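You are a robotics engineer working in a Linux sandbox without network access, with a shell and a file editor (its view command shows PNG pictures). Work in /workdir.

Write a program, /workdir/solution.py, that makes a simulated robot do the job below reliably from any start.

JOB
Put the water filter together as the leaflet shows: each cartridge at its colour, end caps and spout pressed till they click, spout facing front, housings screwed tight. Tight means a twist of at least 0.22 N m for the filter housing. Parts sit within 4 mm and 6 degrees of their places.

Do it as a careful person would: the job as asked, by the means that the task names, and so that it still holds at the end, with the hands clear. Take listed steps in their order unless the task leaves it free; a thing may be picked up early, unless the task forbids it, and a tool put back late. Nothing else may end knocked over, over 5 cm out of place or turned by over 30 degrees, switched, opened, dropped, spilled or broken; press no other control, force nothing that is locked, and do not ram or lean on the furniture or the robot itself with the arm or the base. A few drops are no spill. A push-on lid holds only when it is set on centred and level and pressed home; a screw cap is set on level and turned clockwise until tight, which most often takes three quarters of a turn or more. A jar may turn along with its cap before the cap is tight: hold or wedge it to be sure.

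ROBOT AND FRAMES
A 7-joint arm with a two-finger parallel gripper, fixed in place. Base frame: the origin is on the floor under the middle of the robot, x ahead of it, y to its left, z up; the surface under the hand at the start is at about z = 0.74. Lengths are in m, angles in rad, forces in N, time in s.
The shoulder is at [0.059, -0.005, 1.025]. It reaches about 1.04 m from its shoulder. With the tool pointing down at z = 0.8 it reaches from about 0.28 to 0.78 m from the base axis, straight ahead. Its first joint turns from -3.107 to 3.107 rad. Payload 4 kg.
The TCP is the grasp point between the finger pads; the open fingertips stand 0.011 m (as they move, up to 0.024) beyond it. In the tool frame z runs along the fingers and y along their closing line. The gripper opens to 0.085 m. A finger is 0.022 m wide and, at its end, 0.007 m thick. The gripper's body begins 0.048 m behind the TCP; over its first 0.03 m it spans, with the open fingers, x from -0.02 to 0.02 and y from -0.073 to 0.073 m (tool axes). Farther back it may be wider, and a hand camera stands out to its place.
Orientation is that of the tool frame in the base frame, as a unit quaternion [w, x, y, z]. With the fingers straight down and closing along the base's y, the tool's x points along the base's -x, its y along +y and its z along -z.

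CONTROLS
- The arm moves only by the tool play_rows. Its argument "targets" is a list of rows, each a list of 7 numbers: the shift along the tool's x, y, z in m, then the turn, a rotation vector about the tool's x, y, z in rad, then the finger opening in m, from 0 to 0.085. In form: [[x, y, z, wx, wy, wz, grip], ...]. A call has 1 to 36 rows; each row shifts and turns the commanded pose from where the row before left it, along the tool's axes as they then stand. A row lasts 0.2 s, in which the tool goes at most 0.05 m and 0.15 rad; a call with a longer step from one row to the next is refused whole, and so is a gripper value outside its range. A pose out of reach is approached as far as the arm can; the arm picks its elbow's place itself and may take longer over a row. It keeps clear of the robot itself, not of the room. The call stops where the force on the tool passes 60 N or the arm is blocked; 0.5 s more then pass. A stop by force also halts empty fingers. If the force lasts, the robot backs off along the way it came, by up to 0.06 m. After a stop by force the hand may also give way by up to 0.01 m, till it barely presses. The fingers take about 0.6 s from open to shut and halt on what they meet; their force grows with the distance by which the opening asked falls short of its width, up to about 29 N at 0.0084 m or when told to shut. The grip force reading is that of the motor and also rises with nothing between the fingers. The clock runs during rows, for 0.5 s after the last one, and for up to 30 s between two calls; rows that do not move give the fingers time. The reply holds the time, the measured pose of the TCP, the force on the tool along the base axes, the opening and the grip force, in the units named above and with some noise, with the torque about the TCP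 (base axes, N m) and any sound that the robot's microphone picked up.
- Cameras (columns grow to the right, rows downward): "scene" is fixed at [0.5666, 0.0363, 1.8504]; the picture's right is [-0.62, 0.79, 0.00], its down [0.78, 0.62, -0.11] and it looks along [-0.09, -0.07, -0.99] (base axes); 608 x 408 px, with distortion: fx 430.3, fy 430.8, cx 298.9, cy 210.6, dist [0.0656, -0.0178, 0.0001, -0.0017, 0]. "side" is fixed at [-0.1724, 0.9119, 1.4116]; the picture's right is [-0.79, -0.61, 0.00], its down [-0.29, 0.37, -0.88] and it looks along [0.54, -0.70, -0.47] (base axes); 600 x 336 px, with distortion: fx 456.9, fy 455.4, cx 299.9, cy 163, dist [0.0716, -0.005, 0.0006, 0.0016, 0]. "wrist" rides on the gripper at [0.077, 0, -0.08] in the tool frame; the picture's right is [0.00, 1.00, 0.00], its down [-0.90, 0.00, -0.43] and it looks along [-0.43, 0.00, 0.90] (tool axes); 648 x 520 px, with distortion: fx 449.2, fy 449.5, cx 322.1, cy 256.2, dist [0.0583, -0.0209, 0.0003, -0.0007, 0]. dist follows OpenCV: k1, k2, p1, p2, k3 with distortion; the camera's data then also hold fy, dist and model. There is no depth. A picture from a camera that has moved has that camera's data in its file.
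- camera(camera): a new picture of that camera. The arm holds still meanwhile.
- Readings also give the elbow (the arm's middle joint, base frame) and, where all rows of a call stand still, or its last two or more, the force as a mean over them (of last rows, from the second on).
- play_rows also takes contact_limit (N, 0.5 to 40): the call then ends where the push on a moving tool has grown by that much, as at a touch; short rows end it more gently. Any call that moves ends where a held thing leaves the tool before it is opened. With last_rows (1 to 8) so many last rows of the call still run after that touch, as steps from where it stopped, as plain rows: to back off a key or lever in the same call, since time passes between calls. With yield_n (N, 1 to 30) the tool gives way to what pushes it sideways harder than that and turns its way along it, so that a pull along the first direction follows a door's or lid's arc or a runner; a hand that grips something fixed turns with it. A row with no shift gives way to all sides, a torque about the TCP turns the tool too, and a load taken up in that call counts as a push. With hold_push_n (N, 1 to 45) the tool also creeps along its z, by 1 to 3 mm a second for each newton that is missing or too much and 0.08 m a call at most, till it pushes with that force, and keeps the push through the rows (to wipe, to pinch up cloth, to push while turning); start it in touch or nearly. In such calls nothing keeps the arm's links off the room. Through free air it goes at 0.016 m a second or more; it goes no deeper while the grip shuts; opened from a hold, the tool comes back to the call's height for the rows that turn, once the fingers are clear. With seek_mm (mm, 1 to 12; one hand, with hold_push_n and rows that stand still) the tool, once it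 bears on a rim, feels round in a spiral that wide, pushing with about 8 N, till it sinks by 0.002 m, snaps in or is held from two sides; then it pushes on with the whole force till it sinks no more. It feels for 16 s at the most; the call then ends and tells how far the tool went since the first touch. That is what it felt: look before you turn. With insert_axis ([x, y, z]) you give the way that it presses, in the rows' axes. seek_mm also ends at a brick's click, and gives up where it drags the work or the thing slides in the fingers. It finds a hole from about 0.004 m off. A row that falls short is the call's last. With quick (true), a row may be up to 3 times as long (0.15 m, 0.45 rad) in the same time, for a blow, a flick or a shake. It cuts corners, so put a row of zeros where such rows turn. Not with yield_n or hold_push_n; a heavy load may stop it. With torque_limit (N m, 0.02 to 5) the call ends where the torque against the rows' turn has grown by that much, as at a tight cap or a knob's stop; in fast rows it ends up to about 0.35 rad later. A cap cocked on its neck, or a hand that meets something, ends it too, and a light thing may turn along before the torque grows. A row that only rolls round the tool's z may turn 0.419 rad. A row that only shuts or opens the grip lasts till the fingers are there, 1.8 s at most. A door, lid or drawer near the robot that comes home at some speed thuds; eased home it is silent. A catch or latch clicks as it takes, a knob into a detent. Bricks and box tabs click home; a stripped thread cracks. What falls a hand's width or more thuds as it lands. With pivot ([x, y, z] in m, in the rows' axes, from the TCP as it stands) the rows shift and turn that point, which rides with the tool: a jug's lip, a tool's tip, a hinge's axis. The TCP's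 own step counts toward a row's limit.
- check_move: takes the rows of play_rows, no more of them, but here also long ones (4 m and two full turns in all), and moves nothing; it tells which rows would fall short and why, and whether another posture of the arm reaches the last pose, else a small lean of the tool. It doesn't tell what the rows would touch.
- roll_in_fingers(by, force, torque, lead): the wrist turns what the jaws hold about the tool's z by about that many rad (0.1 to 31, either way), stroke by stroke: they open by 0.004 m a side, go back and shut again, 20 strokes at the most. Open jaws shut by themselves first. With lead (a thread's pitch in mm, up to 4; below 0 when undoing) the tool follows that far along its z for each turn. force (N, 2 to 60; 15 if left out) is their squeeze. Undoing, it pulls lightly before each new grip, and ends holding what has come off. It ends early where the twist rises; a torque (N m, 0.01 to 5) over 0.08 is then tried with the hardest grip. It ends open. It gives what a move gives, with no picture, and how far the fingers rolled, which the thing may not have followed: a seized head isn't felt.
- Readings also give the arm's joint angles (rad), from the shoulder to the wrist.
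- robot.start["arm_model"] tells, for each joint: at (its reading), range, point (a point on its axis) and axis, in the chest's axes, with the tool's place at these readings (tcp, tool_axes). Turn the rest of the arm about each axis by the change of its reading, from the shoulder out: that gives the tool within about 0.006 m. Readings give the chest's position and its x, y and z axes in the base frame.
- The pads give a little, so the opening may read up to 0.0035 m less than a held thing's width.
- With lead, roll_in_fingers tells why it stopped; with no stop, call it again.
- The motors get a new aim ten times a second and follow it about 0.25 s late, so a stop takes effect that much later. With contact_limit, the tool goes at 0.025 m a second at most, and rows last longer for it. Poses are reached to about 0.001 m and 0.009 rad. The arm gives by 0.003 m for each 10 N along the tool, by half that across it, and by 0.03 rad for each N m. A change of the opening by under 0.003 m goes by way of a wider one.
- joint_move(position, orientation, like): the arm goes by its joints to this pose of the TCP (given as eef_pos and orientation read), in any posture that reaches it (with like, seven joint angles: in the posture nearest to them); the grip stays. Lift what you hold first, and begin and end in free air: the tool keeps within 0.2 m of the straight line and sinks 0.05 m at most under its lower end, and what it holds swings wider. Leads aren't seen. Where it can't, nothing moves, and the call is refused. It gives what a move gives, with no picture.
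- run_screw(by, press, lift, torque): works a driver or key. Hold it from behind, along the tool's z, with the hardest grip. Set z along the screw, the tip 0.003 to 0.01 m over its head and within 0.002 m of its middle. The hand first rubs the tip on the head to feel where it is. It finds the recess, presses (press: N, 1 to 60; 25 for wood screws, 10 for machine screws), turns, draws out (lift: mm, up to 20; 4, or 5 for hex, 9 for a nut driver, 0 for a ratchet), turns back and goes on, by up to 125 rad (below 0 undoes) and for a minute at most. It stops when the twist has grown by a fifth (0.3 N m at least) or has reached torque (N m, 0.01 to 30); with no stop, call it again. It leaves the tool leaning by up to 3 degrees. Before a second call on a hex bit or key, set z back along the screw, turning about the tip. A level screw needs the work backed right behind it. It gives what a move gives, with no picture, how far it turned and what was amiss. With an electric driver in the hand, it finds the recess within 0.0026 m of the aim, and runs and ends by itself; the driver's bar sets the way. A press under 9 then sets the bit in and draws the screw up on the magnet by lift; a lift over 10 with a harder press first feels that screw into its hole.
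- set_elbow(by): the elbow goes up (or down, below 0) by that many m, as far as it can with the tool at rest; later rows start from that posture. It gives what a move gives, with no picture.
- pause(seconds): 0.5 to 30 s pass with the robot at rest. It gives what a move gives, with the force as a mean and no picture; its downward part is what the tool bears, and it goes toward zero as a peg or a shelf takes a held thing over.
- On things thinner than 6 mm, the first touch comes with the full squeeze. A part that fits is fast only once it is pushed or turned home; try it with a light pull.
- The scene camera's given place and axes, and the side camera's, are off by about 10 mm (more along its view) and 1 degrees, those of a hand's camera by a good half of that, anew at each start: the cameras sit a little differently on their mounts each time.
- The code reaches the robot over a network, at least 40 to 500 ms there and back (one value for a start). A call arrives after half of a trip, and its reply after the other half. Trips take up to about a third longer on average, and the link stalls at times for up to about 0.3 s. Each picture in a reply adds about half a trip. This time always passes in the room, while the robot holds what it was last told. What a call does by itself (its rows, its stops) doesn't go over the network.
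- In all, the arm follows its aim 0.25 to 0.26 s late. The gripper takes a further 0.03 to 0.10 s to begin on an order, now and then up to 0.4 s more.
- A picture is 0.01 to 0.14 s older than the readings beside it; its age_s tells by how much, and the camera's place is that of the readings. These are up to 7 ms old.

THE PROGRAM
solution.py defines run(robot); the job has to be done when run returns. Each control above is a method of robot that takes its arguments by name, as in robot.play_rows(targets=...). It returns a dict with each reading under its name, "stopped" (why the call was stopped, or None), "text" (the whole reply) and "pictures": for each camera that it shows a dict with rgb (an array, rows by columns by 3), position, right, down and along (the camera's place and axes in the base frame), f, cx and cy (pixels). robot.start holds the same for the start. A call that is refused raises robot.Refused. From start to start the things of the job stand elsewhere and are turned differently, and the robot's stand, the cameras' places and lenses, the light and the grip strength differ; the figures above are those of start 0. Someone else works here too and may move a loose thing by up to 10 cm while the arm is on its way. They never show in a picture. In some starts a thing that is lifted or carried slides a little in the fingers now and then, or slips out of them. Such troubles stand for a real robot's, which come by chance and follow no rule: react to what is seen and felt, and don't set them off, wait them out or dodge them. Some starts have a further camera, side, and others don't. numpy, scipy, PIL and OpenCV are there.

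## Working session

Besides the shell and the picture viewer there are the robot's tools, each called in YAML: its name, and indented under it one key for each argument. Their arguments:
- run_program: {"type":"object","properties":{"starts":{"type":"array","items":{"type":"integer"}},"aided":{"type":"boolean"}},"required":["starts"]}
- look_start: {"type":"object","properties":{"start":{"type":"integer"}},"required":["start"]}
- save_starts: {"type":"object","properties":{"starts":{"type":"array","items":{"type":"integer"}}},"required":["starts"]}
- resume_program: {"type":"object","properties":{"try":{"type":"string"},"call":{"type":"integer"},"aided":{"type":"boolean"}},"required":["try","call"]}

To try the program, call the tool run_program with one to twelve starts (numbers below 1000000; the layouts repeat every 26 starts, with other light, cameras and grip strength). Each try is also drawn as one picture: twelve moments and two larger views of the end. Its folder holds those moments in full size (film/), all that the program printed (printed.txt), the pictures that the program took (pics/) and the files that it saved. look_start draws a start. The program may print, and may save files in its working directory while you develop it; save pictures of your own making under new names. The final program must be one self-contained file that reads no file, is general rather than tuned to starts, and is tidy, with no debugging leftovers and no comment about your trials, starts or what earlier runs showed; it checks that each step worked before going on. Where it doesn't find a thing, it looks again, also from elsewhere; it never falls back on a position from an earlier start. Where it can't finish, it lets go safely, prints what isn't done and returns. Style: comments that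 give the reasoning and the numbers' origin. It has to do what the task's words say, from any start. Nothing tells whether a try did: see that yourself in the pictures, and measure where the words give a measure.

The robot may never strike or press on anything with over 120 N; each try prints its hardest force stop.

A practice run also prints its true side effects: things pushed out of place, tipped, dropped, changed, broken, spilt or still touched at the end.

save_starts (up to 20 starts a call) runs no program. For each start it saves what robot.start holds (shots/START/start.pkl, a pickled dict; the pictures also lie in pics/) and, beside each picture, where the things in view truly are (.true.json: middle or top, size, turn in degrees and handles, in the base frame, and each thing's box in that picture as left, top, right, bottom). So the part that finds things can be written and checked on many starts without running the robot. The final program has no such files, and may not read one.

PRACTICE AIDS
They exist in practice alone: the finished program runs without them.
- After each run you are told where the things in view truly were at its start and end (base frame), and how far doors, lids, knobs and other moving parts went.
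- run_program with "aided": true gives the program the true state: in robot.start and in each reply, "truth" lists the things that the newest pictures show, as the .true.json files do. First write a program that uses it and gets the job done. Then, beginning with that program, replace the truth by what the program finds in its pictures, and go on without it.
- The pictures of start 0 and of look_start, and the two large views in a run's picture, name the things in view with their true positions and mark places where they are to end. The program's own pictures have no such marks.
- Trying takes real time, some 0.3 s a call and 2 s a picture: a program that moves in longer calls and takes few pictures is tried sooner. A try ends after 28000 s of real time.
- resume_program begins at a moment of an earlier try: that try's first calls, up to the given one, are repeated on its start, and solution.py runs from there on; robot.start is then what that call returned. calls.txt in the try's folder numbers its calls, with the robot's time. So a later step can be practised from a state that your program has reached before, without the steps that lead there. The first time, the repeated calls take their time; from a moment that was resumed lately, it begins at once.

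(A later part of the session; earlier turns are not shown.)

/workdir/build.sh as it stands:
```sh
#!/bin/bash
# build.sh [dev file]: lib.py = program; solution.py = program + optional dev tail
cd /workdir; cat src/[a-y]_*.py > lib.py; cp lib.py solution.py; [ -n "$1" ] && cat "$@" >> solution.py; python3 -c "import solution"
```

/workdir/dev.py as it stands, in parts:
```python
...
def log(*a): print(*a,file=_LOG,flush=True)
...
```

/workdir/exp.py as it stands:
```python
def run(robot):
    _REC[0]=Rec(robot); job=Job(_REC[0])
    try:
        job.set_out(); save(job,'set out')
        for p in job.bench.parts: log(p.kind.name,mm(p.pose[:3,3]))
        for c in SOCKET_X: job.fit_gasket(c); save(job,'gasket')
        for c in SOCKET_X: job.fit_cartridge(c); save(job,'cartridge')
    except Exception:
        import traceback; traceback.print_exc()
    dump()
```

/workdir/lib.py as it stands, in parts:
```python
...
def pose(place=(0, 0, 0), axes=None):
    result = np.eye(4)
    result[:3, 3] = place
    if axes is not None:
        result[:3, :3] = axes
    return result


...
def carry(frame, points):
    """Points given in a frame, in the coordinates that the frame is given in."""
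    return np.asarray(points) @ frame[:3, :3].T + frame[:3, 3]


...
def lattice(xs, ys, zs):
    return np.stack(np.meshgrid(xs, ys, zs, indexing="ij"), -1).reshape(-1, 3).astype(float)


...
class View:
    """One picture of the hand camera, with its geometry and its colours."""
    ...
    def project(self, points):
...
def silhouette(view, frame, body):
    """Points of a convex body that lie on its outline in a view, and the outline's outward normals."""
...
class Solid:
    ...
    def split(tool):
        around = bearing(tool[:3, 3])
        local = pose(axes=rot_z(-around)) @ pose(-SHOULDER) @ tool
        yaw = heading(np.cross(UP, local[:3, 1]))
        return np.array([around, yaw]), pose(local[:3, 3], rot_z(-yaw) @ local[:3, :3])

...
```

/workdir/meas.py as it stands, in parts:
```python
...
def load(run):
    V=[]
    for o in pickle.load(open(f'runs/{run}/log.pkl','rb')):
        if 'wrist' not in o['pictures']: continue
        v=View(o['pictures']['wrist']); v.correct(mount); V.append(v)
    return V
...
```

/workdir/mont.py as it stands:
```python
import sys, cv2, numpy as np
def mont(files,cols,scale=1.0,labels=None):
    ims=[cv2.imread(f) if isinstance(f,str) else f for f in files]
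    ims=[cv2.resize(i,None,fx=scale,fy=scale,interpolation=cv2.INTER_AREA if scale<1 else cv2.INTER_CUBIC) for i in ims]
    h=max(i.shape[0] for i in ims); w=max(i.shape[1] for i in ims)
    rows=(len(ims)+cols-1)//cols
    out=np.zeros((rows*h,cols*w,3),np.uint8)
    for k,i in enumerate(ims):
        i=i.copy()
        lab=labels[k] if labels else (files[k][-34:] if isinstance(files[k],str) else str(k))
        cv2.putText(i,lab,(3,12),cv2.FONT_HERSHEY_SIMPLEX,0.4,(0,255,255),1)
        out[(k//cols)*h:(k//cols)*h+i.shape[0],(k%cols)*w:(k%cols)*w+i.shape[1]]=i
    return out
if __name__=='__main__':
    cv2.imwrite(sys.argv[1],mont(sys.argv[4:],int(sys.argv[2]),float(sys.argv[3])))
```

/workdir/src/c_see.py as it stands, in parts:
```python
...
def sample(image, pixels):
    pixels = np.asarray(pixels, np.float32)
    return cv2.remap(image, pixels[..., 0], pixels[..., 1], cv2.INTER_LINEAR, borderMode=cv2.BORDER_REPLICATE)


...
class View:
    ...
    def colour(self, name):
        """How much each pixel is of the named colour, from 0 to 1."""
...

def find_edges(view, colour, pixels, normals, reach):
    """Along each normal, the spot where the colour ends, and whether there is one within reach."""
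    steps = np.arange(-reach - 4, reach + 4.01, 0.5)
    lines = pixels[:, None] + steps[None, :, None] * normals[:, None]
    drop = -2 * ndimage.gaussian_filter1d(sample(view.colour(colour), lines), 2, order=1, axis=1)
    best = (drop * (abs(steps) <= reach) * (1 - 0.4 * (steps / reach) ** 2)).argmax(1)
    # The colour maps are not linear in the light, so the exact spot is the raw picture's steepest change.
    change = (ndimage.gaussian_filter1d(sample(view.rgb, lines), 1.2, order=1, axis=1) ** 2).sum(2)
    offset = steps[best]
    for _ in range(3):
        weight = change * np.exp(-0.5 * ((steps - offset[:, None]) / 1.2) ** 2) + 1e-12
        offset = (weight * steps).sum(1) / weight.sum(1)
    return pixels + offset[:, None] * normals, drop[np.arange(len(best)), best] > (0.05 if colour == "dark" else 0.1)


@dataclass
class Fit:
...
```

```bash
cd /workdir; ls runs/007_start1 | tr '\n' ' '; cat runs/007_start1/printed.txt | head; grep -v "^   bias" runs/007_start1/log.txt | sed 's/ M=\[[^]]*\]//' | cut -c1-200 | sed -n 1,105p
```

```text
calls.txt ck_121.pkl ck_158.pkl ck_193.pkl ck_228.pkl ck_26.pkl ck_54.pkl ck_88.pkl film film.png fits.pkl log.txt pics printed.txt solution.py #1 2.0  move<set_out 7 p=[537.6, -78.3, 1120.1] F=[0.4, 0.7, -0.2] w=85.1/0 j=[0.3, 0.5, 0.8, 1.1, -0.3, 1.7, -2.7] 
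#2 11.0 joint_move take_posture<set_out [] p=[629.3, -0.2, 1224.9] F=[0.1, 0.8, 0.3] w=85.1/0 j=[0.1, 0.3, 0.3, 1.0, -0.1, 1.4, 0.1] 
#3 11.9  move<travel<overview 1 p=[629.0, 0.3, 1225.3] F=[0.5, 0.0, 0.4] w=85.1/0 j=[0.2, 0.3, 0.3, 1.0, -0.1, 1.4, 0.1] 
#4 12.8  move<travel<overview 1 p=[629.1, 0.2, 1225.2] F=[-0.1, 1.0, -0.9] w=85.1/0 j=[0.2, 0.3, 0.3, 1.0, -0.1, 1.4, 0.1] 
#5 camera look<_l<look
#6 17.4  move<travel<overview 18 p=[527.3, -328.0, 1223.6] F=[0.3, -0.5, 1.3] w=85.1/0 j=[-0.3, 0.3, 0.5, 1.0, -0.2, 1.4, 0.2] 
#7 18.3  move<travel<overview 1 p=[525.3, -325.7, 1224.9] F=[-0.6, -0.1, -1.1] w=85.1/0 j=[-0.3, 0.3, 0.5, 1.0, -0.2, 1.4, 0.1] 
#8 camera look<_l<look
#9 25.9  move<travel<overview 33 p=[526.1, 325.8, 1224.6] F=[0.3, 0.3, 0.6] w=85.1/0 j=[0.6, 0.3, 0.1, 1.0, -0.0, 1.4, 0.0] 
#10 26.7  move<travel<overview 1 p=[526.2, 325.8, 1225.0] F=[-0.3, 0.2, -0.3] w=85.1/0 j=[0.6, 0.3, 0.0, 1.0, -0.0, 1.4, 0.0] 
#11 camera look<_l<look
   fit 0 fit_base<find_base grey q=0.94 seen=1.00 at=[574.2, 60.9, 768.0] d=[-1.8, -1.1, 0.0] r=[0.0, 0.0, 0.18] 
   fit 1 fit_base<find_base grey q=0.34 seen=1.00 at=[569.5, 17.9, 768.0] d=[-1.9, -0.4, 0.0] r=[0.0, 0.0, 0.25] 
#12 34.9  move<travel<look_at 21 p=[569.2, 23.2, 963.2] F=[0.2, -0.2, 0.7] w=85.1/0 j=[-0.2, 0.5, -0.1, 1.5, -0.4, 1.1, 1.7] 
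#13 35.7  move<travel<look_at 1 p=[569.3, 23.5, 966.2] F=[0.0, -0.9, -0.7] w=85.1/0 j=[-0.2, 0.5, -0.0, 1.5, -0.4, 1.1, 1.7] 
#14 36.6  hold_still<look_at<calibrate 1 p=[569.2, 23.5, 965.7] F=[0.1, -0.2, 0.3] w=85.1/0 j=[-0.2, 0.5, -0.0, 1.5, -0.4, 1.1, 1.7] mean force: [-0.36, -0.22, -0.35]
#15 camera look<_l<look
#16 42.5  move<travel<look_at 24 p=[506.0, 50.3, 954.7] F=[0.1, 0.3, -0.1] w=85.1/0 j=[1.2, 0.3, 1.1, 2.3, -0.1, 0.2, -0.3] 
#17 43.4  move<travel<look_at 1 p=[506.1, 51.5, 954.9] F=[0.9, 0.2, 1.1] w=85.1/0 j=[1.2, 0.3, 1.1, 2.2, -0.1, 0.2, -0.3] 
#18 44.2  hold_still<look_at<calibrate 1 p=[506.1, 51.5, 954.7] F=[0.3, 0.3, -0.3] w=85.1/0 j=[1.2, 0.3, 1.1, 2.2, -0.1, 0.2, -0.3] mean force: [0.13, -0.03, 0.17]
#19 camera look<_l<look
#20 47.0  move<travel<look_at 9 p=[585.5, 40.3, 907.2] F=[-0.2, -0.3, 0.8] w=85.1/0 j=[0.4, 0.6, 0.5, 1.5, -0.3, 1.0, 0.3] 
#21 47.9  hold_still<look_at<calibrate 1 p=[585.4, 40.3, 907.1] F=[-0.2, -0.2, 0.1] w=85.1/0 j=[0.4, 0.6, 0.5, 1.5, -0.3, 1.0, 0.3] mean force: [0.19, 0.13, -0.29]
#22 camera look<_l<look
#23 53.0  move<travel<look_at 20 p=[566.7, 53.6, 965.5] F=[0.1, -0.3, -0.3] w=85.1/0 j=[0.9, 0.7, 1.1, 1.5, -0.3, 1.1, -1.1] 
#24 53.9  move<travel<look_at 1 p=[565.5, 54.6, 964.7] F=[-0.4, 0.3, 0.3] w=85.1/0 j=[0.9, 0.7, 1.1, 1.5, -0.3, 1.1, -1.1] 
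#25 54.7  hold_still<look_at<calibrate 1 p=[565.7, 54.7, 965.1] F=[-0.1, -0.7, 0.1] w=85.1/0 j=[0.9, 0.7, 1.1, 1.5, -0.3, 1.1, -1.1] mean force: [0.13, -0.01, 0.23]
#26 camera look<_l<look
   fit 2 fit_base<calibrate grey q=0.98 seen=0.98 at=[577.3, 70.1, 768.0] d=[3.1, 9.1, 0.0] r=[0.0, 0.0, 0.78] [-7.4, -2.1, -3.9, 4.1, -4.5, -12.3]
=== checkpoint set out call 26
spout [732.0, -342.0, 763.5]
gasket [438.9, 494.6, 756.0]
gasket [492.5, 332.8, 756.0]
gasket [465.5, 414.0, 756.0]
end cap [600.8, 307.2, 740.0]
end cap [589.0, 406.5, 740.0]
end cap [711.1, 417.0, 740.0]
housing [447.2, -178.4, 740.0]
housing [561.2, -169.7, 740.0]
white cartridge [678.1, 361.5, 740.0]
black cartridge [657.6, 513.1, 740.0]
green cartridge [716.4, 287.4, 740.0]
#27 67.0  move<travel<pick 35 p=[491.9, 333.2, 820.5] F=[-0.2, -0.8, -0.3] w=78.8/0 j=[0.8, 0.8, 0.2, 1.5, -0.2, 0.9, 0.5] 
#28 camera look<_l<look
   fit 3 fit_standing<still_there red q=0.95 seen=1.00 at=[493.0, 332.8, 756.0] d=[0.5, 0.0, 0.0] r=[0.0, 0.0, 0.0] 
#29 68.5  move<travel<pick 2 p=[493.3, 332.2, 791.0] F=[-0.1, -1.1, -0.7] w=78.8/0 j=[0.8, 0.8, 0.2, 1.5, -0.2, 0.9, 0.5] 
#30 camera look<_l<look
   fit 4 fit_standing<still_there red q=0.90 seen=1.00 at=[492.9, 332.9, 756.0] d=[-0.1, 0.1, 0.0] r=[0.0, 0.0, 0.0] 
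#31 71.0  feel<pick<fit_gasket [('targets', 7), ('contact_limit', 4)] p=[492.3, 332.5, 771.5] F=[-1.0, -0.1, 0.0] w=78.8/0 j=[0.8, 0.9, 0.2, 1.5, -0.2, 0.8, 0.5] 
#32 71.8  move<settle<pick 1 p=[493.4, 332.1, 772.8] F=[-0.2, -0.2, 0.1] w=78.8/0 j=[0.8, 0.9, 0.2, 1.5, -0.2, 0.8, 0.5] 
#33 72.7  move<settle<pick 1 p=[493.3, 332.2, 772.6] F=[0.8, 0.6, 0.3] w=78.8/0 j=[0.8, 0.9, 0.2, 1.5, -0.2, 0.8, 0.5] 
#34 camera look<_l<look
   fit 5 fit_standing<still_there red q=0.95 seen=1.00 at=[493.1, 332.8, 756.0] d=[0.2, -0.0, 0.0] r=[0.0, 0.0, 0.0] 
#35 74.9  hold_still<set_fingers<pick 1 p=[493.1, 333.8, 775.6] F=[-2.0, -0.8, 6.9] w=57.8/37 j=[0.8, 0.9, 0.2, 1.5, -0.2, 0.8, 0.5] mean force: [-1.16, -0.28, 5.48]
#36 camera look<_l<look
   fit 6 check_hold<pick red q=0.97 seen=0.79 at=[493.2, 333.8, 757.1] d=[0.9, 0.0, -1.0] r=[-0.16, 0.17, 0.0] 
#37 76.9  move<pick<fit_gasket 4 p=[492.3, 332.8, 792.3] F=[0.1, 0.5, -0.2] w=57.8/37 j=[0.8, 0.8, 0.2, 1.5, -0.2, 0.8, 0.5] 
#38 camera look<_l<look
   fit 7 check_hold<pick red q=0.96 seen=0.79 at=[492.6, 332.7, 774.0] d=[1.0, 0.0, -1.1] r=[-0.1, 0.24, -0.0] 
#39 78.7  move<travel<line_up 3 p=[492.0, 333.3, 837.3] F=[-0.6, -0.1, -0.2] w=57.8/36 j=[0.8, 0.8, 0.2, 1.4, -0.2, 1.0, 0.5] 
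#40 82.4  move<travel<line_up 14 p=[585.9, 156.8, 836.9] F=[-0.2, -0.5, -0.8] w=57.8/37 j=[0.5, 0.8, 0.4, 1.4, -0.4, 1.0, 0.2] 
#41 83.5  move<travel<line_up 2 p=[586.1, 158.0, 814.9] F=[0.1, -0.2, 0.2] w=57.8/37 j=[0.5, 0.8, 0.4, 1.5, -0.4, 0.9, 0.2] 
#42 camera look<_l<look
   fit 8 check_hold<line_up red q=1.00 seen=0.78 at=[585.8, 158.5, 796.7] d=[1.1, 0.0, -1.2] r=[-0.06, 0.39, -0.0] 
   fit 9 fit_base<line_up grey q=0.97 seen=0.13 at=[577.7, 69.9, 768.0] d=[0.4, -0.1, 0.0] r=[0.0, 0.0, 0.1] 
#43 84.7  move<settle<line_up 1 p=[585.5, 157.4, 808.5] F=[-0.1, -0.1, 0.2] w=57.8/36 j=[0.5, 0.8, 0.4, 1.5, -0.4, 0.9, 0.2] 
#44 85.6  move<settle<line_up 1 p=[586.8, 158.1, 808.8] F=[-0.2, -0.6, -0.2] w=57.8/37 j=[0.5, 0.8, 0.4, 1.5, -0.4, 0.9, 0.2] 
#45 86.5  move<settle<line_up 1 p=[586.8, 156.8, 809.2] F=[0.2, 0.0, -0.2] w=57.8/36 j=[0.5, 0.8, 0.4, 1.5, -0.4, 0.9, 0.2] 
#46 87.4  move<settle<line_up 1 p=[586.6, 157.8, 807.7] F=[-0.1, 0.2, 0.4] w=57.8/37 j=[0.5, 0.8, 0.4, 1.5, -0.4, 0.9, 0.2] 
#47 88.3  move<settle<line_up 1 p=[585.6, 157.5, 808.7] F=[-0.7, -0.5, 0.2] w=57.8/37 j=[0.5, 0.8, 0.4, 1.5, -0.4, 0.9, 0.2] 
#48 camera look<_l<look
   fit 10 check_hold<line_up red q=0.98 seen=0.79 at=[586.0, 157.8, 790.5] d=[1.1, 0.0, -1.2] r=[-0.06, 0.37, -0.0] 
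   fit 11 fit_base<line_up grey q=0.95 seen=0.15 at=[578.1, 69.9, 768.0] d=[0.8, -0.2, 0.0] r=[0.0, 0.0, 0.09] 
#49 89.5  move<settle<line_up 1 p=[585.6, 157.4, 808.5] F=[0.1, -0.2, 0.1] w=57.8/37 j=[0.5, 0.8, 0.4, 1.5, -0.4, 0.9, 0.2] 
#50 91.6  feel<fit_gasket [('targets', 7), ('contact_limit', 3)] p=[586.0, 158.0, 788.7] F=[0.6, -0.1, 0.1] w=57.8/36 j=[0.5, 0.9, 0.4, 1.5, -0.4, 0.9, 0.2] 
#51 camera look<_l<look
   fit 12 check_hold<fit_gasket red q=0.55 seen=0.79 at=[585.7, 158.1, 770.2] d=[0.8, 0.0, -0.9] r=[-0.09, -0.14, 0.0] 
#52 93.1  hold_still<set_fingers<let_go 1 p=[586.0, 158.1, 789.1] F=[-0.6, -0.8, -0.3] w=68.7/0 j=[0.5, 0.9, 0.4, 1.5, -0.4, 0.9, 0.2] mean force: [-0.01, 0.1, -0.13]
#53 94.2  move<let_go<fit_gasket 2 p=[585.9, 157.7, 802.7] F=[-0.2, -0.3, 0.0] w=68.7/0 j=[0.5, 0.8, 0.4, 1.5, -0.4, 0.9, 0.2] 
#54 camera look<_l<look
   fit 13 fit_standing<let_go red q=0.65 seen=1.00 at=[585.7, 158.5, 768.0] d=[0.7, 0.7, 0.0] r=[0.0, 0.0, 0.0] 
=== checkpoint gasket call 54
#55 96.5  move<travel<pick 4 p=[586.2, 157.6, 865.7] F=[-1.2, -0.5, -0.7] w=78.7/0 j=[0.5, 0.7, 0.4, 1.4, -0.3, 1.0, 0.1] 
#56 100.2  move<travel<pick 15 p=[464.7, 414.6, 864.2] F=[0.5, -0.1, -0.5] w=78.7/0 j=[0.9, 0.8, 0.2, 1.3, -0.2, 1.1, 0.4] 
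#57 camera look<_l<look
   fit 14 fit_standing<still_there red q=0.93 seen=1.00 at=[466.8, 413.2, 756.0] d=[1.3, -0.8, 0.0] r=[0.0, 0.0, 0.0] 
#58 102.1  move<travel<pick 4 p=[466.0, 411.8, 789.6] F=[-0.7, -0.1, 0.3] w=78.7/0 j=[0.9, 0.9, 0.2, 1.3, -0.2, 0.9, 0.4] 
#59 camera look<_l<look
   fit 15 fit_standing<still_there red q=0.96 seen=1.00 at=[467.1, 413.4, 756.0] d=[0.3, 0.2, 0.0] r=[0.0, 0.0, 0.0] 
#60 103.4  move<settle<pick 1 p=[467.7, 413.8, 790.8] F=[-0.3, 0.3, 0.3] w=78.7/0 j=[0.9, 0.9, 0.2, 1.3, -0.2, 0.9, 0.4] 
#61 104.2  move<settle<pick 1 p=[466.8, 413.2, 790.1] F=[0.9, 1.0, 0.2] w=78.7/0 j=[0.9, 0.9, 0.2, 1.3, -0.2, 0.9, 0.4] 
#62 106.1  feel<pick<fit_gasket [('targets', 6), ('contact_limit', 4)] p=[466.7, 412.6, 771.7] F=[1.3, 0.5, 0.7] w=78.7/0 j=[0.9, 0.9, 0.2, 1.3, -0.2, 0.9, 0.4] 
#63 107.0  move<settle<pick 1 p=[466.7, 413.2, 772.5] F=[0.2, -0.2, 0.9] w=78.7/0 j=[0.9, 0.9, 0.2, 1.3, -0.2, 0.9, 0.4] 
#64 camera look<_l<look
   fit 16 fit_standing<still_there red q=0.99 seen=1.00 at=[467.3, 413.3, 756.0] d=[0.2, -0.1, 0.0] r=[0.0, 0.0, 0.0] 
#65 109.0  hold_still<set_fingers<pick 1 p=[467.3, 414.4, 775.7] F=[-0.2, 0.3, 4.8] w=58.1/36 j=[0.9, 0.9, 0.2, 1.3, -0.2, 0.9, 0.4] mean force: [0.18, 0.13, 3.69]
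#66 camera look<_l<look
   fit 17 check_hold<pick red q=0.98 seen=0.80 at=[467.2, 414.2, 757.1] d=[0.8, -0.0, -1.1] r=[-0.2, -0.11, -0.0] 
#67 110.8  move<pick<fit_gasket 4 p=[467.3, 413.4, 792.4] F=[1.9, 0.4, -0.6] w=58.1/36 j=[0.9, 0.9, 0.2, 1.3, -0.2, 0.9, 0.4] 
#68 camera look<_l<look
   fit 18 check_hold<pick red q=0.95 seen=0.80 at=[467.2, 413.0, 774.0] d=[0.9, -0.0, -1.3] r=[-0.19, 0.18, -0.0] 
#69 112.9  move<travel<line_up 4 p=[466.4, 413.6, 866.6] F=[-0.3, -0.9, -0.5] w=58.1/37 j=[0.9, 0.8, 0.2, 1.3, -0.2, 1.1, 0.4] 
#70 117.4  move<travel<line_up 19 p=[580.2, 71.0, 868.2] F=[-0.2, -0.9, -0.8] w=58.1/37 j=[0.3, 0.7, 0.3, 1.5, -0.2, 1.0, 0.8] 
#71 118.9  move<travel<line_up 3 p=[577.5, 71.2, 815.4] F=[-0.4, -0.6, 0.3] w=58.1/36 j=[0.3, 0.8, 0.3, 1.6, -0.3, 0.9, 0.8] 
#72 camera look<_l<look
```

```bash
cd /workdir && cat > lg.sh <<'E'
#!/bin/bash
# lg.sh run from to
awk -v a=$2 -v b=$3 '/^#/{n=substr($1,2)+0} n>=a&&n<=b' runs/$1*/log.txt | grep -v "^   bias\| camera " | sed "s/ j=\[[^]]*\]//; s/ mean force:/ mF/; s/('targets', //; s/, /,/g" | cut -c1-${4:-220}
E
chmod +x lg.sh; ./lg.sh 007 121 228 | sed 's/ M=\[[^]]*\]//'
```

```text
   fit 35 fit_standing<let_go red q=0.65 seen=1.00 at=[570.3,-17.8,768.0] d=[0.8,-0.3,0.0] r=[0.0,0.0,0.0] 
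=== checkpoint gasket call 121
#122 179.0  move<travel<pick 6 p=[570.5,-17.7,907.9] F=[0.1,0.6,0.4] w=57.0/0 
#123 183.7  move<travel<pick 20 p=[666.3,363.4,905.8] F=[-0.2,-0.7,-0.4] w=57.0/0 
   fit 36 fit_standing<still_there white q=0.99 seen=1.00 at=[678.6,361.0,740.0] d=[0.4,-0.5,0.0] r=[0.0,0.0,0.0] 
#125 185.2  move<travel<pick 2 p=[668.6,363.0,867.9] F=[-0.5,0.0,-0.1] w=56.3/0 
#126 186.1  move<travel<pick 1 p=[667.8,363.4,866.9] F=[-0.6,0.0,0.0] w=56.6/0 
   fit 37 fit_standing<still_there white q=1.00 seen=1.00 at=[679.0,360.9,740.0] d=[0.4,-0.2,0.0] r=[0.0,0.0,0.0] 
#128 191.1  feel<pick<fit_cartridge [19),('contact_limit',4)] p=[677.4,361.3,811.9] F=[-0.1,0.1,-0.3] w=56.4/0 
#129 192.0  move<settle<pick 1 p=[677.2,360.4,813.4] F=[0.4,0.6,-0.3] w=56.8/0 
#130 192.9  move<settle<pick 1 p=[677.4,360.5,811.8] F=[-0.7,-0.7,-0.7] w=56.8/0 
#131 193.8  move<settle<pick 1 p=[677.3,359.7,813.2] F=[-1.3,0.3,0.1] w=56.8/0 
#132 194.7  move<settle<pick 1 p=[677.1,359.4,811.6] F=[-0.4,-0.4,-0.1] w=56.8/0 
#133 195.6  move<settle<pick 1 p=[677.1,360.6,812.8] F=[0.2,0.5,0.0] w=56.8/0 
   fit 38 fit_standing<still_there white q=0.87 seen=1.00 at=[678.1,361.2,740.0] d=[-0.8,0.3,0.0] r=[0.0,0.0,0.0] 
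#135 197.2  hold_still<set_fingers<pick 1 p=[677.1,360.6,812.8] F=[-0.4,-0.7,-0.2] w=35.7/37 mF [0.12,-0.11,0.14]
   fit 39 check_hold<pick white q=0.99 seen=0.56 at=[678.5,360.9,741.2] d=[0.6,0.2,-1.1] r=[-0.09,-0.58,-0.0] 
#137 199.1  move<pick<fit_cartridge 4 p=[677.1,361.5,833.3] F=[0.5,-0.3,-0.6] w=35.7/37 
   fit 40 check_hold<pick white q=0.99 seen=0.57 at=[679.0,361.5,761.3] d=[0.9,0.1,-0.8] r=[-0.06,-0.14,-0.0] 
#139 201.4  move<travel<line_up 5 p=[677.7,360.3,922.9] F=[-0.1,-0.3,-0.4] w=35.7/36 
#140 204.6  move<travel<line_up 12 p=[583.1,157.6,924.2] F=[0.1,-0.2,-0.8] w=35.7/37 
#141 205.9  move<travel<line_up 3 p=[583.6,157.5,868.9] F=[0.0,0.0,-0.6] w=35.7/37 
   fit 41 check_hold<line_up white q=0.53 seen=0.57 at=[585.6,158.3,798.0] d=[1.3,0.1,-1.8] r=[-0.29,-0.85,-0.0] 
   fit 42 fit_base<line_up grey q=0.95 seen=0.18 at=[577.7,70.2,768.0] d=[0.5,0.1,0.0] r=[0.0,0.0,-0.09] 
#143 207.1  move<settle<line_up 1 p=[583.8,157.3,862.1] F=[0.1,0.3,-0.2] w=35.7/36 
#144 208.2  move<settle<line_up 1 p=[584.0,156.4,861.6] F=[-0.1,0.6,-0.5] w=35.7/37 
#145 209.1  move<settle<line_up 1 p=[583.9,157.5,861.7] F=[-0.3,0.3,-0.8] w=35.7/37 
#146 209.9  move<settle<line_up 1 p=[583.8,156.4,862.2] F=[0.3,-0.3,-0.4] w=35.7/38 
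#147 210.8  move<settle<line_up 1 p=[583.8,157.4,861.1] F=[0.1,-0.5,-0.7] w=35.7/37 
   fit 43 check_hold<line_up white q=0.62 seen=0.56 at=[585.7,157.9,790.1] d=[1.2,0.1,-1.9] r=[-0.27,-0.95,-0.0] 
   fit 44 fit_base<line_up grey q=0.96 seen=0.12 at=[578.0,69.9,768.0] d=[0.7,-0.2,0.0] r=[0.0,0.0,-0.0] 
#149 212.1  move<settle<line_up 1 p=[583.8,157.4,862.2] F=[-1.1,-0.3,-0.4] w=35.7/37 
#150 213.0  move<settle<line_up 1 p=[583.8,157.4,861.9] F=[0.3,0.4,-0.4] w=35.7/37 
#151 213.9  move<settle<line_up 1 p=[583.6,156.3,863.3] F=[0.2,-0.3,-0.4] w=35.7/37 
#152 214.8  move<settle<line_up 1 p=[583.7,157.5,861.3] F=[-0.3,0.8,-0.3] w=35.7/37 
#153 215.7  move<settle<line_up 1 p=[584.8,157.4,862.3] F=[-0.5,0.3,0.1] w=35.7/37 
#154 218.4  feel<fit_cartridge [9),('contact_limit',4)] p=[583.1,157.3,841.1] F=[-0.3,0.6,1.2] w=35.7/37 stopped in row 9: the force on the tool changed by as much as was asked; the commanded pose now 
   fit 45 check_hold<fit_cartridge white q=0.70 seen=0.46 at=[582.1,157.1,780.8] d=[0.0,0.6,-12.8] r=[-1.76,-10.98,-0.0] 
#156 219.9  hold_still<set_fingers<let_go 1 p=[583.1,157.4,841.1] F=[0.0,-0.2,0.6] w=46.6/0 mF [-0.07,0.01,0.14]
#157 221.8  move<let_go<fit_cartridge 6 p=[573.8,155.1,895.8] F=[-0.1,0.2,-0.3] w=46.6/0 
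   fit 46 fit_standing<let_go white q=0.21 seen=1.00 at=[584.6,158.2,768.0] d=[-0.4,0.5,0.0] r=[0.0,0.0,0.0] 
=== checkpoint cartridge call 158
#159 226.8  move<travel<pick 18 p=[639.8,497.1,898.5] F=[-1.2,-0.2,0.3] w=56.2/0 
   fit 47 fit_standing<still_there black q=0.96 seen=1.00 at=[658.4,512.9,740.0] d=[0.7,-0.1,0.0] r=[0.0,0.0,0.0] 
#161 228.2  move<travel<pick 2 p=[642.7,497.3,868.9] F=[0.5,-0.1,-0.4] w=56.2/0 
#162 229.2  move<travel<pick 1 p=[641.7,496.4,868.9] F=[-0.4,-0.9,-0.1] w=56.2/0 
   fit 48 fit_standing<still_there black q=1.00 seen=1.00 at=[658.2,512.7,740.0] d=[-0.2,-0.2,0.0] r=[0.0,0.0,0.0] 
#164 234.6  feel<pick<fit_cartridge [21),('contact_limit',4)] p=[657.2,511.9,812.2] F=[0.3,-0.4,0.8] w=56.2/0 
#165 235.4  move<settle<pick 1 p=[655.7,510.9,812.2] F=[-0.1,0.1,0.4] w=56.2/0 
#166 236.3  move<settle<pick 1 p=[657.7,510.0,811.9] F=[0.7,-0.2,0.0] w=56.2/0 
#167 237.2  move<settle<pick 1 p=[656.7,511.2,813.1] F=[-0.1,1.0,0.1] w=56.2/0 
#168 238.1  move<settle<pick 1 p=[656.7,511.2,812.9] F=[-0.1,0.5,0.6] w=56.2/0 
   fit 49 fit_standing<still_there black q=0.99 seen=1.00 at=[658.1,512.6,740.0] d=[-0.1,-0.1,0.0] r=[0.0,0.0,0.0] 
#170 240.1  hold_still<set_fingers<pick 1 p=[656.6,511.0,812.3] F=[0.1,-1.0,0.4] w=36.1/37 mF [-0.04,0.02,0.26]
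   fit 50 check_hold<pick black q=0.98 seen=0.56 at=[658.3,513.0,740.3] d=[0.5,-0.0,-0.1] r=[0.11,0.19,0.0] 
#172 241.9  move<pick<fit_cartridge 4 p=[656.6,510.9,833.3] F=[0.2,-0.1,-0.5] w=36.1/37 
   fit 51 check_hold<pick black q=1.00 seen=0.56 at=[658.3,512.7,761.3] d=[0.4,-0.0,-0.2] r=[0.14,0.04,-0.0] 
#174 244.7  move<travel<line_up 7 p=[656.8,509.9,952.7] F=[-0.3,0.4,-0.3] w=36.1/37 
#175 250.0  move<travel<line_up 23 p=[573.9,69.9,952.3] F=[0.3,0.1,-1.4] w=36.1/36 
#176 251.7  move<travel<line_up 5 p=[575.8,68.9,867.8] F=[0.1,-0.4,-1.3] w=36.1/37 
   fit 52 check_hold<line_up black q=0.80 seen=0.57 at=[578.3,72.7,794.3] d=[1.7,-0.1,2.1] r=[0.28,2.63,-0.0] 
   fit 53 fit_base<line_up grey q=1.00 seen=0.23 at=[577.5,70.2,768.0] d=[0.3,0.1,0.0] r=[0.0,0.0,0.01] 
#178 252.9  move<settle<line_up 1 p=[576.0,68.1,860.9] F=[-0.7,-1.1,-0.6] w=36.1/37 
#179 253.8  move<settle<line_up 1 p=[576.3,68.1,862.4] F=[-0.7,0.1,-0.7] w=36.1/37 
#180 254.7  move<settle<line_up 1 p=[575.5,67.9,860.6] F=[0.0,1.1,-0.6] w=36.1/36 
#181 255.6  move<settle<line_up 1 p=[576.6,67.9,861.3] F=[1.1,-0.1,-0.9] w=36.1/36 
#182 256.4  move<settle<line_up 1 p=[575.2,69.3,861.0] F=[-1.0,-0.4,-0.9] w=36.1/36 
   fit 54 check_hold<line_up black q=0.91 seen=0.57 at=[577.4,71.8,788.4] d=[1.1,0.0,0.7] r=[0.1,1.22,-0.0] 
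   fit 55 fit_base<line_up grey q=1.00 seen=0.23 at=[577.5,70.0,768.0] d=[0.2,-0.1,0.0] r=[0.0,0.0,-0.01] 
#184 257.8  move<settle<line_up 1 p=[576.8,68.0,860.9] F=[-0.3,0.4,-0.4] w=36.1/37 
#185 258.7  move<settle<line_up 1 p=[575.4,68.1,861.9] F=[0.8,-0.2,-0.8] w=36.1/36 
#186 259.6  move<settle<line_up 1 p=[575.5,69.2,860.2] F=[-0.4,0.2,-0.7] w=36.1/37 
#187 260.4  move<settle<line_up 1 p=[576.0,68.2,862.2] F=[-0.8,0.5,-0.1] w=36.1/37 
#188 261.4  move<settle<line_up 1 p=[576.1,68.9,860.9] F=[0.5,-1.1,-1.4] w=36.1/37 
#189 263.9  feel<fit_cartridge [8),('contact_limit',4)] p=[575.5,68.5,840.4] F=[0.1,-0.7,0.3] w=36.1/37 stopped in row 8: the force on the tool changed by as much as was asked; the commanded pose now l
   fit 56 check_hold<fit_cartridge black q=0.79 seen=0.54 at=[576.8,69.8,770.5] d=[0.4,0.1,-2.4] r=[-0.21,-1.67,-0.0] 
#191 265.3  hold_still<set_fingers<let_go 1 p=[575.5,68.6,840.4] F=[-0.8,-0.5,0.1] w=46.3/0 mF [-0.03,-0.11,0.28]
#192 267.2  move<let_go<fit_cartridge 6 p=[563.4,51.8,895.9] F=[-0.2,-0.1,0.2] w=46.6/0 
   fit 57 fit_standing<let_go black q=0.97 seen=1.00 at=[577.0,70.8,768.0] d=[-0.3,0.7,0.0] r=[0.0,0.0,0.0] 
=== checkpoint cartridge call 193
#194 269.3  move<travel<pick 1 p=[564.0,51.7,912.5] F=[-0.2,0.4,0.4] w=56.4/0 
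#195 272.8  move<travel<pick 14 p=[704.5,285.1,912.8] F=[0.7,-0.1,0.9] w=56.4/0 
   fit 58 fit_standing<still_there green q=0.99 seen=1.00 at=[716.8,287.1,740.0] d=[0.4,-0.3,0.0] r=[0.0,0.0,0.0] 
#197 274.6  move<travel<pick 3 p=[706.5,284.7,868.1] F=[0.0,-0.5,0.5] w=56.4/0 
   fit 59 fit_standing<still_there green q=1.00 seen=1.00 at=[716.7,287.1,740.0] d=[-0.1,-0.0,0.0] r=[0.0,0.0,0.0] 
#199 275.8  move<settle<pick 1 p=[706.5,283.5,867.6] F=[-0.6,0.0,-0.6] w=56.4/0 
#200 280.4  feel<pick<fit_cartridge [19),('contact_limit',4)] p=[716.3,286.0,813.5] F=[0.5,-0.8,0.3] w=56.4/0 
#201 281.3  move<settle<pick 1 p=[716.0,286.1,812.2] F=[0.5,0.2,0.5] w=56.4/0 
#202 282.2  move<settle<pick 1 p=[716.0,286.3,813.3] F=[-0.4,-0.3,0.0] w=56.6/0 
#203 283.1  move<settle<pick 1 p=[715.5,286.6,812.5] F=[-0.3,-0.3,0.7] w=55.9/0 
   fit 60 fit_standing<still_there green q=1.00 seen=1.00 at=[716.7,286.7,740.0] d=[-0.0,-0.3,0.0] r=[0.0,0.0,0.0] 
#205 284.6  hold_still<set_fingers<pick 1 p=[715.3,286.2,812.1] F=[0.6,0.0,-0.3] w=35.5/37 mF [-0.24,-0.07,0.26]
   fit 61 check_hold<pick green q=1.00 seen=0.55 at=[716.9,287.0,741.1] d=[0.4,-0.1,-1.0] r=[0.02,-0.56,0.0] 
#207 286.4  move<pick<fit_cartridge 4 p=[715.3,287.2,832.2] F=[0.3,0.3,-0.7] w=35.5/36 
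   fit 62 check_hold<pick green q=1.00 seen=0.55 at=[717.2,288.1,760.9] d=[0.6,-0.1,-0.5] r=[0.03,0.05,0.0] 
#209 289.3  move<travel<line_up 7 p=[714.8,286.4,967.3] F=[0.5,0.7,0.5] w=35.5/37 
#210 293.5  move<travel<line_up 17 p=[567.3,-17.8,966.7] F=[0.1,-0.3,-0.9] w=35.5/37 
#211 295.2  move<travel<line_up 5 p=[567.5,-17.8,868.5] F=[-0.6,-0.4,-0.8] w=35.5/37 
   fit 63 check_hold<line_up green q=0.95 seen=0.55 at=[569.0,-16.7,797.4] d=[0.6,-0.1,-0.6] r=[0.08,-0.05,0.0] 
   fit 64 fit_base<line_up grey q=0.99 seen=0.36 at=[577.3,69.9,768.0] d=[0.0,-0.2,0.0] r=[0.0,0.0,0.07] 
#213 296.5  move<settle<line_up 1 p=[568.7,-17.9,860.9] F=[-1.0,0.3,-1.6] w=35.5/36 
#214 297.4  move<settle<line_up 1 p=[568.8,-17.7,860.5] F=[0.4,0.4,-0.7] w=35.5/37 
#215 298.3  move<settle<line_up 1 p=[568.8,-17.8,860.6] F=[-0.1,-0.6,-1.2] w=35.5/36 
#216 299.2  move<settle<line_up 1 p=[567.8,-19.0,861.6] F=[0.0,0.0,-0.3] w=35.5/37 
#217 300.1  move<settle<line_up 1 p=[568.7,-17.9,860.1] F=[-0.3,1.2,0.2] w=35.5/37 
   fit 65 check_hold<line_up green q=0.96 seen=0.56 at=[571.5,-16.1,787.9] d=[1.2,-0.2,0.3] r=[0.2,1.23,0.0] 
   fit 66 fit_base<line_up grey q=0.98 seen=0.33 at=[577.4,70.4,768.0] d=[0.2,0.3,0.0] r=[0.0,0.0,0.06] 
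#219 301.4  move<settle<line_up 1 p=[567.6,-18.0,861.0] F=[0.2,0.6,-0.5] w=35.5/37 
#220 302.3  move<settle<line_up 1 p=[568.9,-18.3,861.0] F=[-0.4,-0.5,-0.5] w=35.5/38 
#221 303.2  move<settle<line_up 1 p=[567.9,-19.1,861.9] F=[-0.5,0.6,-1.2] w=35.5/37 
#222 304.1  move<settle<line_up 1 p=[569.1,-17.9,860.6] F=[-0.6,0.1,-0.6] w=35.5/37 
#223 305.0  move<settle<line_up 1 p=[567.7,-18.5,861.6] F=[0.9,0.7,-0.7] w=35.5/37 
#224 307.7  feel<fit_cartridge [9),('contact_limit',4)] p=[568.4,-19.4,840.3] F=[-1.1,0.6,0.1] w=35.5/37 stopped in row 9: the force on the tool changed by as much as was asked; the commanded pose n
   fit 67 check_hold<fit_cartridge green q=0.77 seen=0.53 at=[567.8,-19.1,772.5] d=[-1.1,0.1,-4.5] r=[-0.49,-4.79,0.0] 
#226 309.1  hold_still<set_fingers<let_go 1 p=[568.5,-18.4,840.3] F=[-0.1,0.3,0.3] w=46.3/0 mF [-0.3,-0.01,-0.02]
#227 311.1  move<let_go<fit_cartridge 6 p=[560.2,-23.0,895.6] F=[0.2,0.3,-0.1] w=46.3/0 
   fit 68 fit_standing<let_go green q=0.71 seen=1.00 at=[569.8,-18.0,768.0] d=[0.3,-0.4,0.0] r=[0.0,0.0,0.0] 
=== checkpoint cartridge call 228
```

```bash
cd /workdir && cat > ov.py <<'E'
"""ov.py run fit... : overlay fits"""
from lib import *
import pickle,json,glob,sys
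from mont import mont
class Run:
    def __init__(s,run):
        s.d=glob.glob(f'runs/{run}*')[0]; V,s.fits=pickle.load(open(s.d+'/fits.pkl','rb')); s.V={v[0]:v for v in V}
        s.files=sorted(glob.glob(s.d+'/pics/*_wrist.png'),key=lambda f:int(f.split('/')[-1].split('_')[0]))
        s.files=dict(zip([v[0] for v in V][::-1],s.files[::-1]))
    def view(s,n):
        f=s.files[n]; p=json.load(open(f[:-3]+'json')); p['rgb']=cv2.imread(f)[...,::-1]
        _,op,wood,mount=s.V[n]; v=View(p,op,mount); v.wood=wood; v.n=n; return v
def draw(v,pieces,frame,col=(0,255,0),im=None,k=2):
    if im is None: im=cv2.resize(v.rgb[...,::-1].astype(np.uint8),None,fx=k,fy=k,interpolation=cv2.INTER_CUBIC)
    for c,b in pieces:
        p,_=silhouette(v,frame,b)
        for x in (v.project(carry(frame,p))+.5)*k-.5: cv2.circle(im,(int(round(x[0])),int(round(x[1]))),1,col,-1)
    return im
if __name__=='__main__':
    R=Run(sys.argv[1]); ims=[]
    for a in sys.argv[2:]:
        if a[0]=='p': ims.append(cv2.resize(R.view(int(a[1:])).rgb[...,::-1].astype(np.uint8),None,fx=2,fy=2)); continue
        f=R.fits[int(a)]; v=R.view(f['views'][0]); ims.append(draw(v,f['pieces'],f['fit']))
    n=len(ims); c=1 if n==1 else 2 if n<=4 else 3 if n<=9 else 4
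    cv2.imwrite('v/a.png',mont(ims,c,{1:1,2:.6,3:.4,4:.3}[c],sys.argv[2:]))
E
python3 ov.py 007 5 6 10 12 13 p136 p144 p152 p158
```

```text
Traceback (most recent call last):
  File "/workdir/ov.py", line 22, in <module>
    if a[0]=='p': ims.append(cv2.resize(R.view(int(a[1:])).rgb[...,::-1].astype(np.uint8),None,fx=2,fy=2)); continue
                                        ~~~~~~^^^^^^^^^^^^
  File "/workdir/ov.py", line 11, in view
    f=s.files[n]; p=json.load(open(f[:-3]+'json')); p['rgb']=cv2.imread(f)[...,::-1]
      ~~~~~~~^^^
KeyError: 144
```

View /workdir/v/a.png

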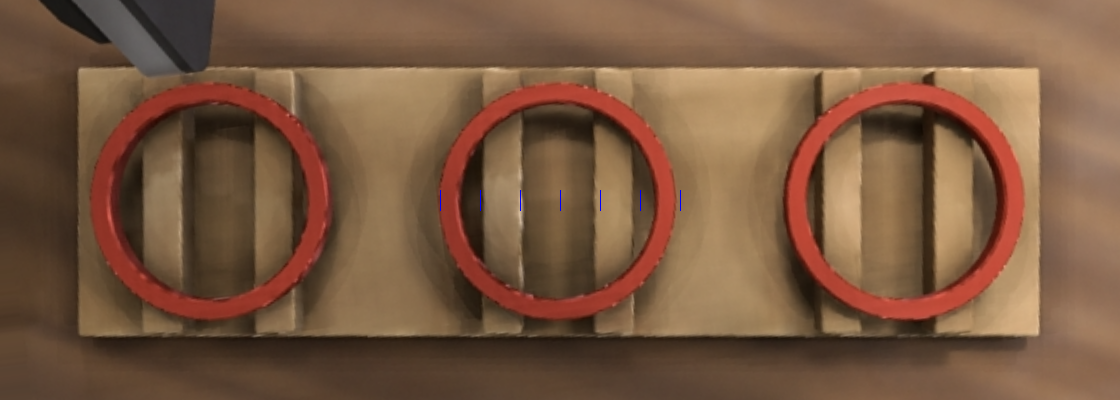

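```bash
cd /workdir && python3 ov.py 007 5 6 10 13 39 43 46 54 65; grep -A0 "^#154" runs/007*/log.txt | cut -c200-
```

```text
: the force on the tool changed by as much as was asked; the commanded pose now lies on the row's line, as far along as the tool got
```

View /workdir/v/a.png

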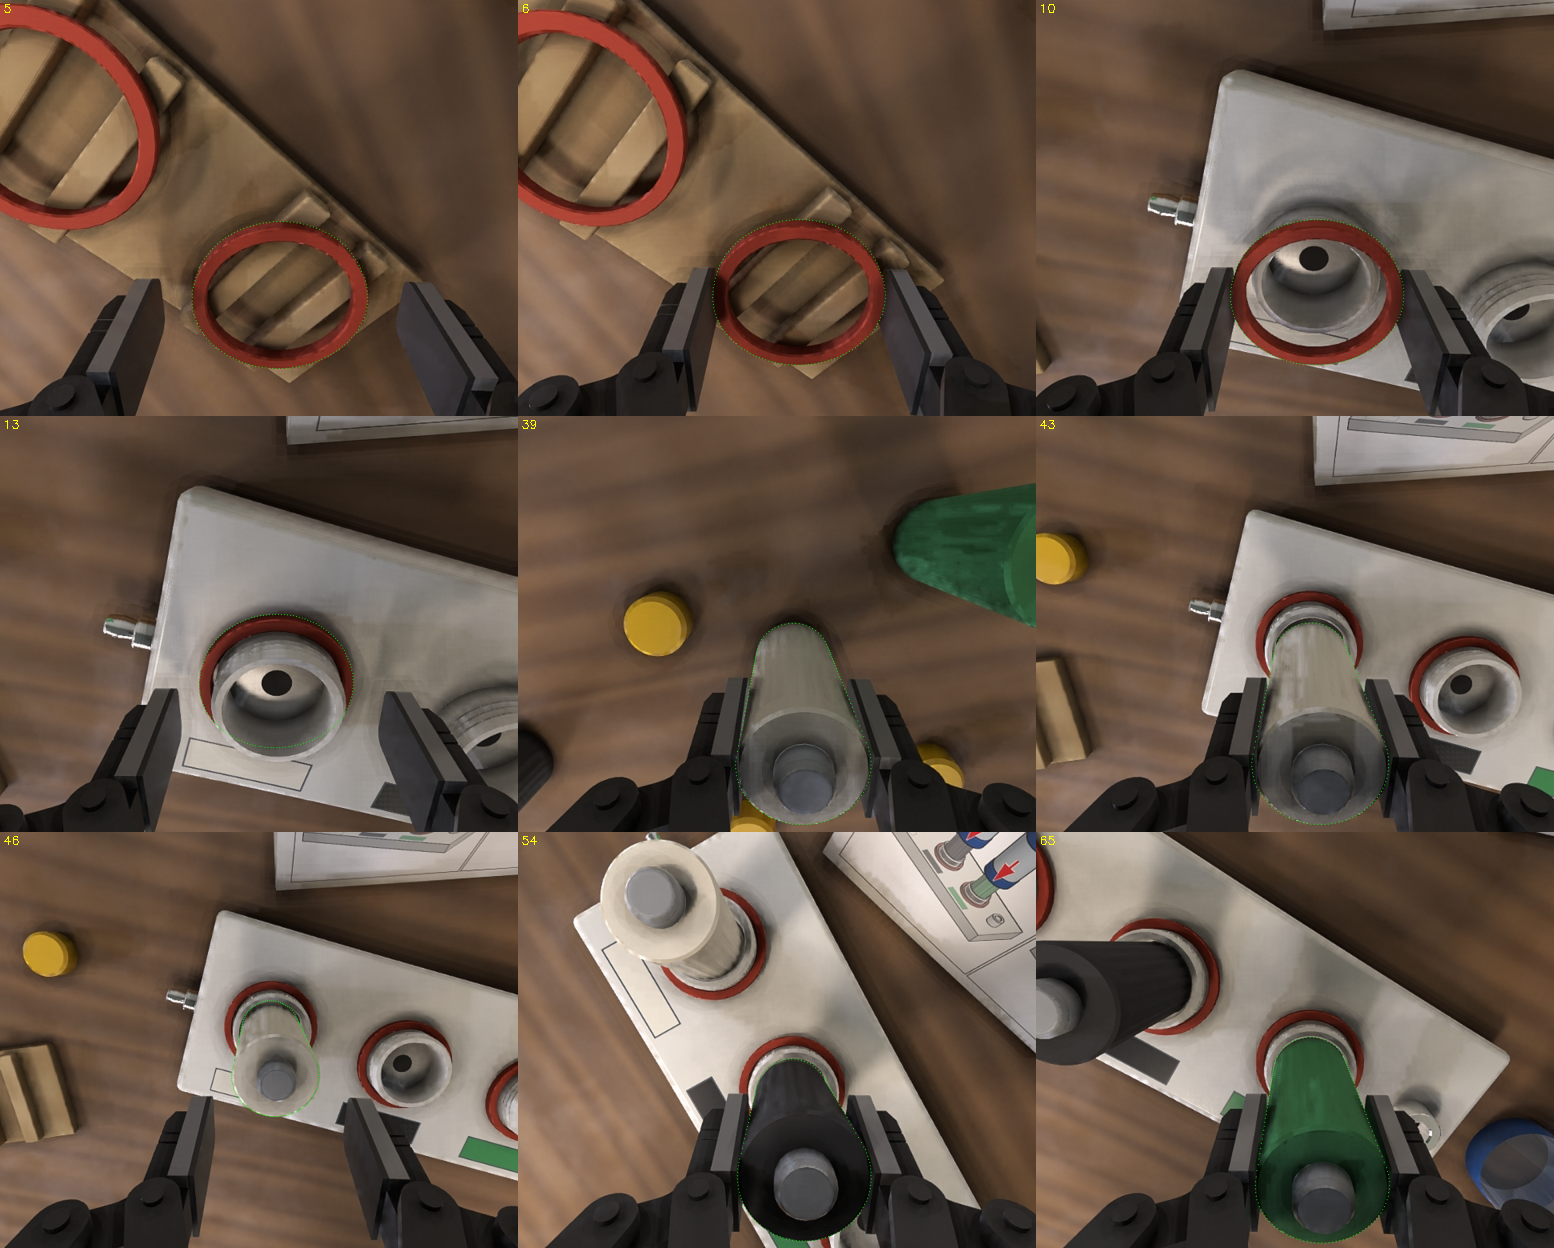

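```bash
cd /workdir && python3 - <<'E'
s=open('src/c_see.py').read()
old=s[s.index('def find_edges'):s.index('    offset = steps[best]')]
new='''def find_edges(view, colour, pixels, normals, reach):
    """Along each normal, the spot where the colour ends, and whether there is one within reach.

    The colour "any" stands for every change of light or hue: white on white and chrome have no other.
    """
    steps = np.arange(-reach - 4, reach + 4.01, 0.5)
    lines = pixels[:, None] + steps[None, :, None] * normals[:, None]
    light = sample(view.rgb, lines)
    if colour == "any":
        drop = 2 * np.linalg.norm(ndimage.gaussian_filter1d(np.log(light + 15), 2, order=1, axis=1), axis=2)
    else:
        drop = -2 * ndimage.gaussian_filter1d(sample(view.colour(colour), lines), 2, order=1, axis=1)
    best = (drop * (abs(steps) <= reach) * (1 - 0.4 * (steps / reach) ** 2)).argmax(1)
    # The colour maps are not linear in the light, so the exact spot is the raw picture's steepest change.
    change = (ndimage.gaussian_filter1d(light, 1.2, order=1, axis=1) ** 2).sum(2)
'''
s=s.replace(old,new)
s=s.replace('> (0.05 if colour == "dark" else 0.1)','> (0.05 if colour in ("dark", "any") else 0.1)')
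open('src/c_see.py','w').write(s)
E
./build.sh; cat > t8.py <<'E'
from ov import *
np.set_printoptions(precision=2,suppress=True,linewidth=200)
R=Run('007'); print(sorted(R.V))
ims=[]
for n,c,P in ((158,'w',[.5845,.158]),(183,'w',[.5845,.158]),(193,'b',[.577,.0705]),(228,'g',[.5698,-.018]),(198,'g',[.7167,.2871]),(163,'b',[.6582,.5127]),(204,'g',[.7167,.2871]),(134,'w',[.6786,.361])):
    v=R.view(n); F=pose([*P,.768 if P[0]<.6 else .74])
    xs=np.arange(-.025,.025,.0002)
    for z in (.085,.093):
        g=lattice(xs,xs,[z]).reshape(len(xs),len(xs),3).transpose(1,0,2)[::-1]
        im=sample(v.rgb,v.project(carry(F,g))); im=(255*(im/255)**.7).astype(np.uint8)[...,::-1].copy()
        for r in ((.007,.0168,.018) if z<.09 else (.006,)): 
            for a in np.arange(0,6.28,.2): cv2.circle(im,(int(125.5+r/.0002*np.cos(a)),int(124.5+r/.0002*np.sin(a))),0,(0,0,255),1)
        ims.append(im)
cv2.imwrite('v/a.png',mont(ims,4,1.3))
E
python3 t8.py
```

```text
[5, 8, 11, 15, 19, 22, 26, 28, 30, 34, 36, 38, 42, 48, 51, 54, 57, 59, 64, 66, 68, 72, 78, 85, 88, 91, 94, 97, 99, 101, 105, 111, 118, 121, 124, 127, 134, 136, 138, 142, 148, 155, 158, 160, 163, 169, 171, 173, 177, 183, 190, 193, 196, 198, 204, 206, 208, 212, 218, 225, 228]
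```

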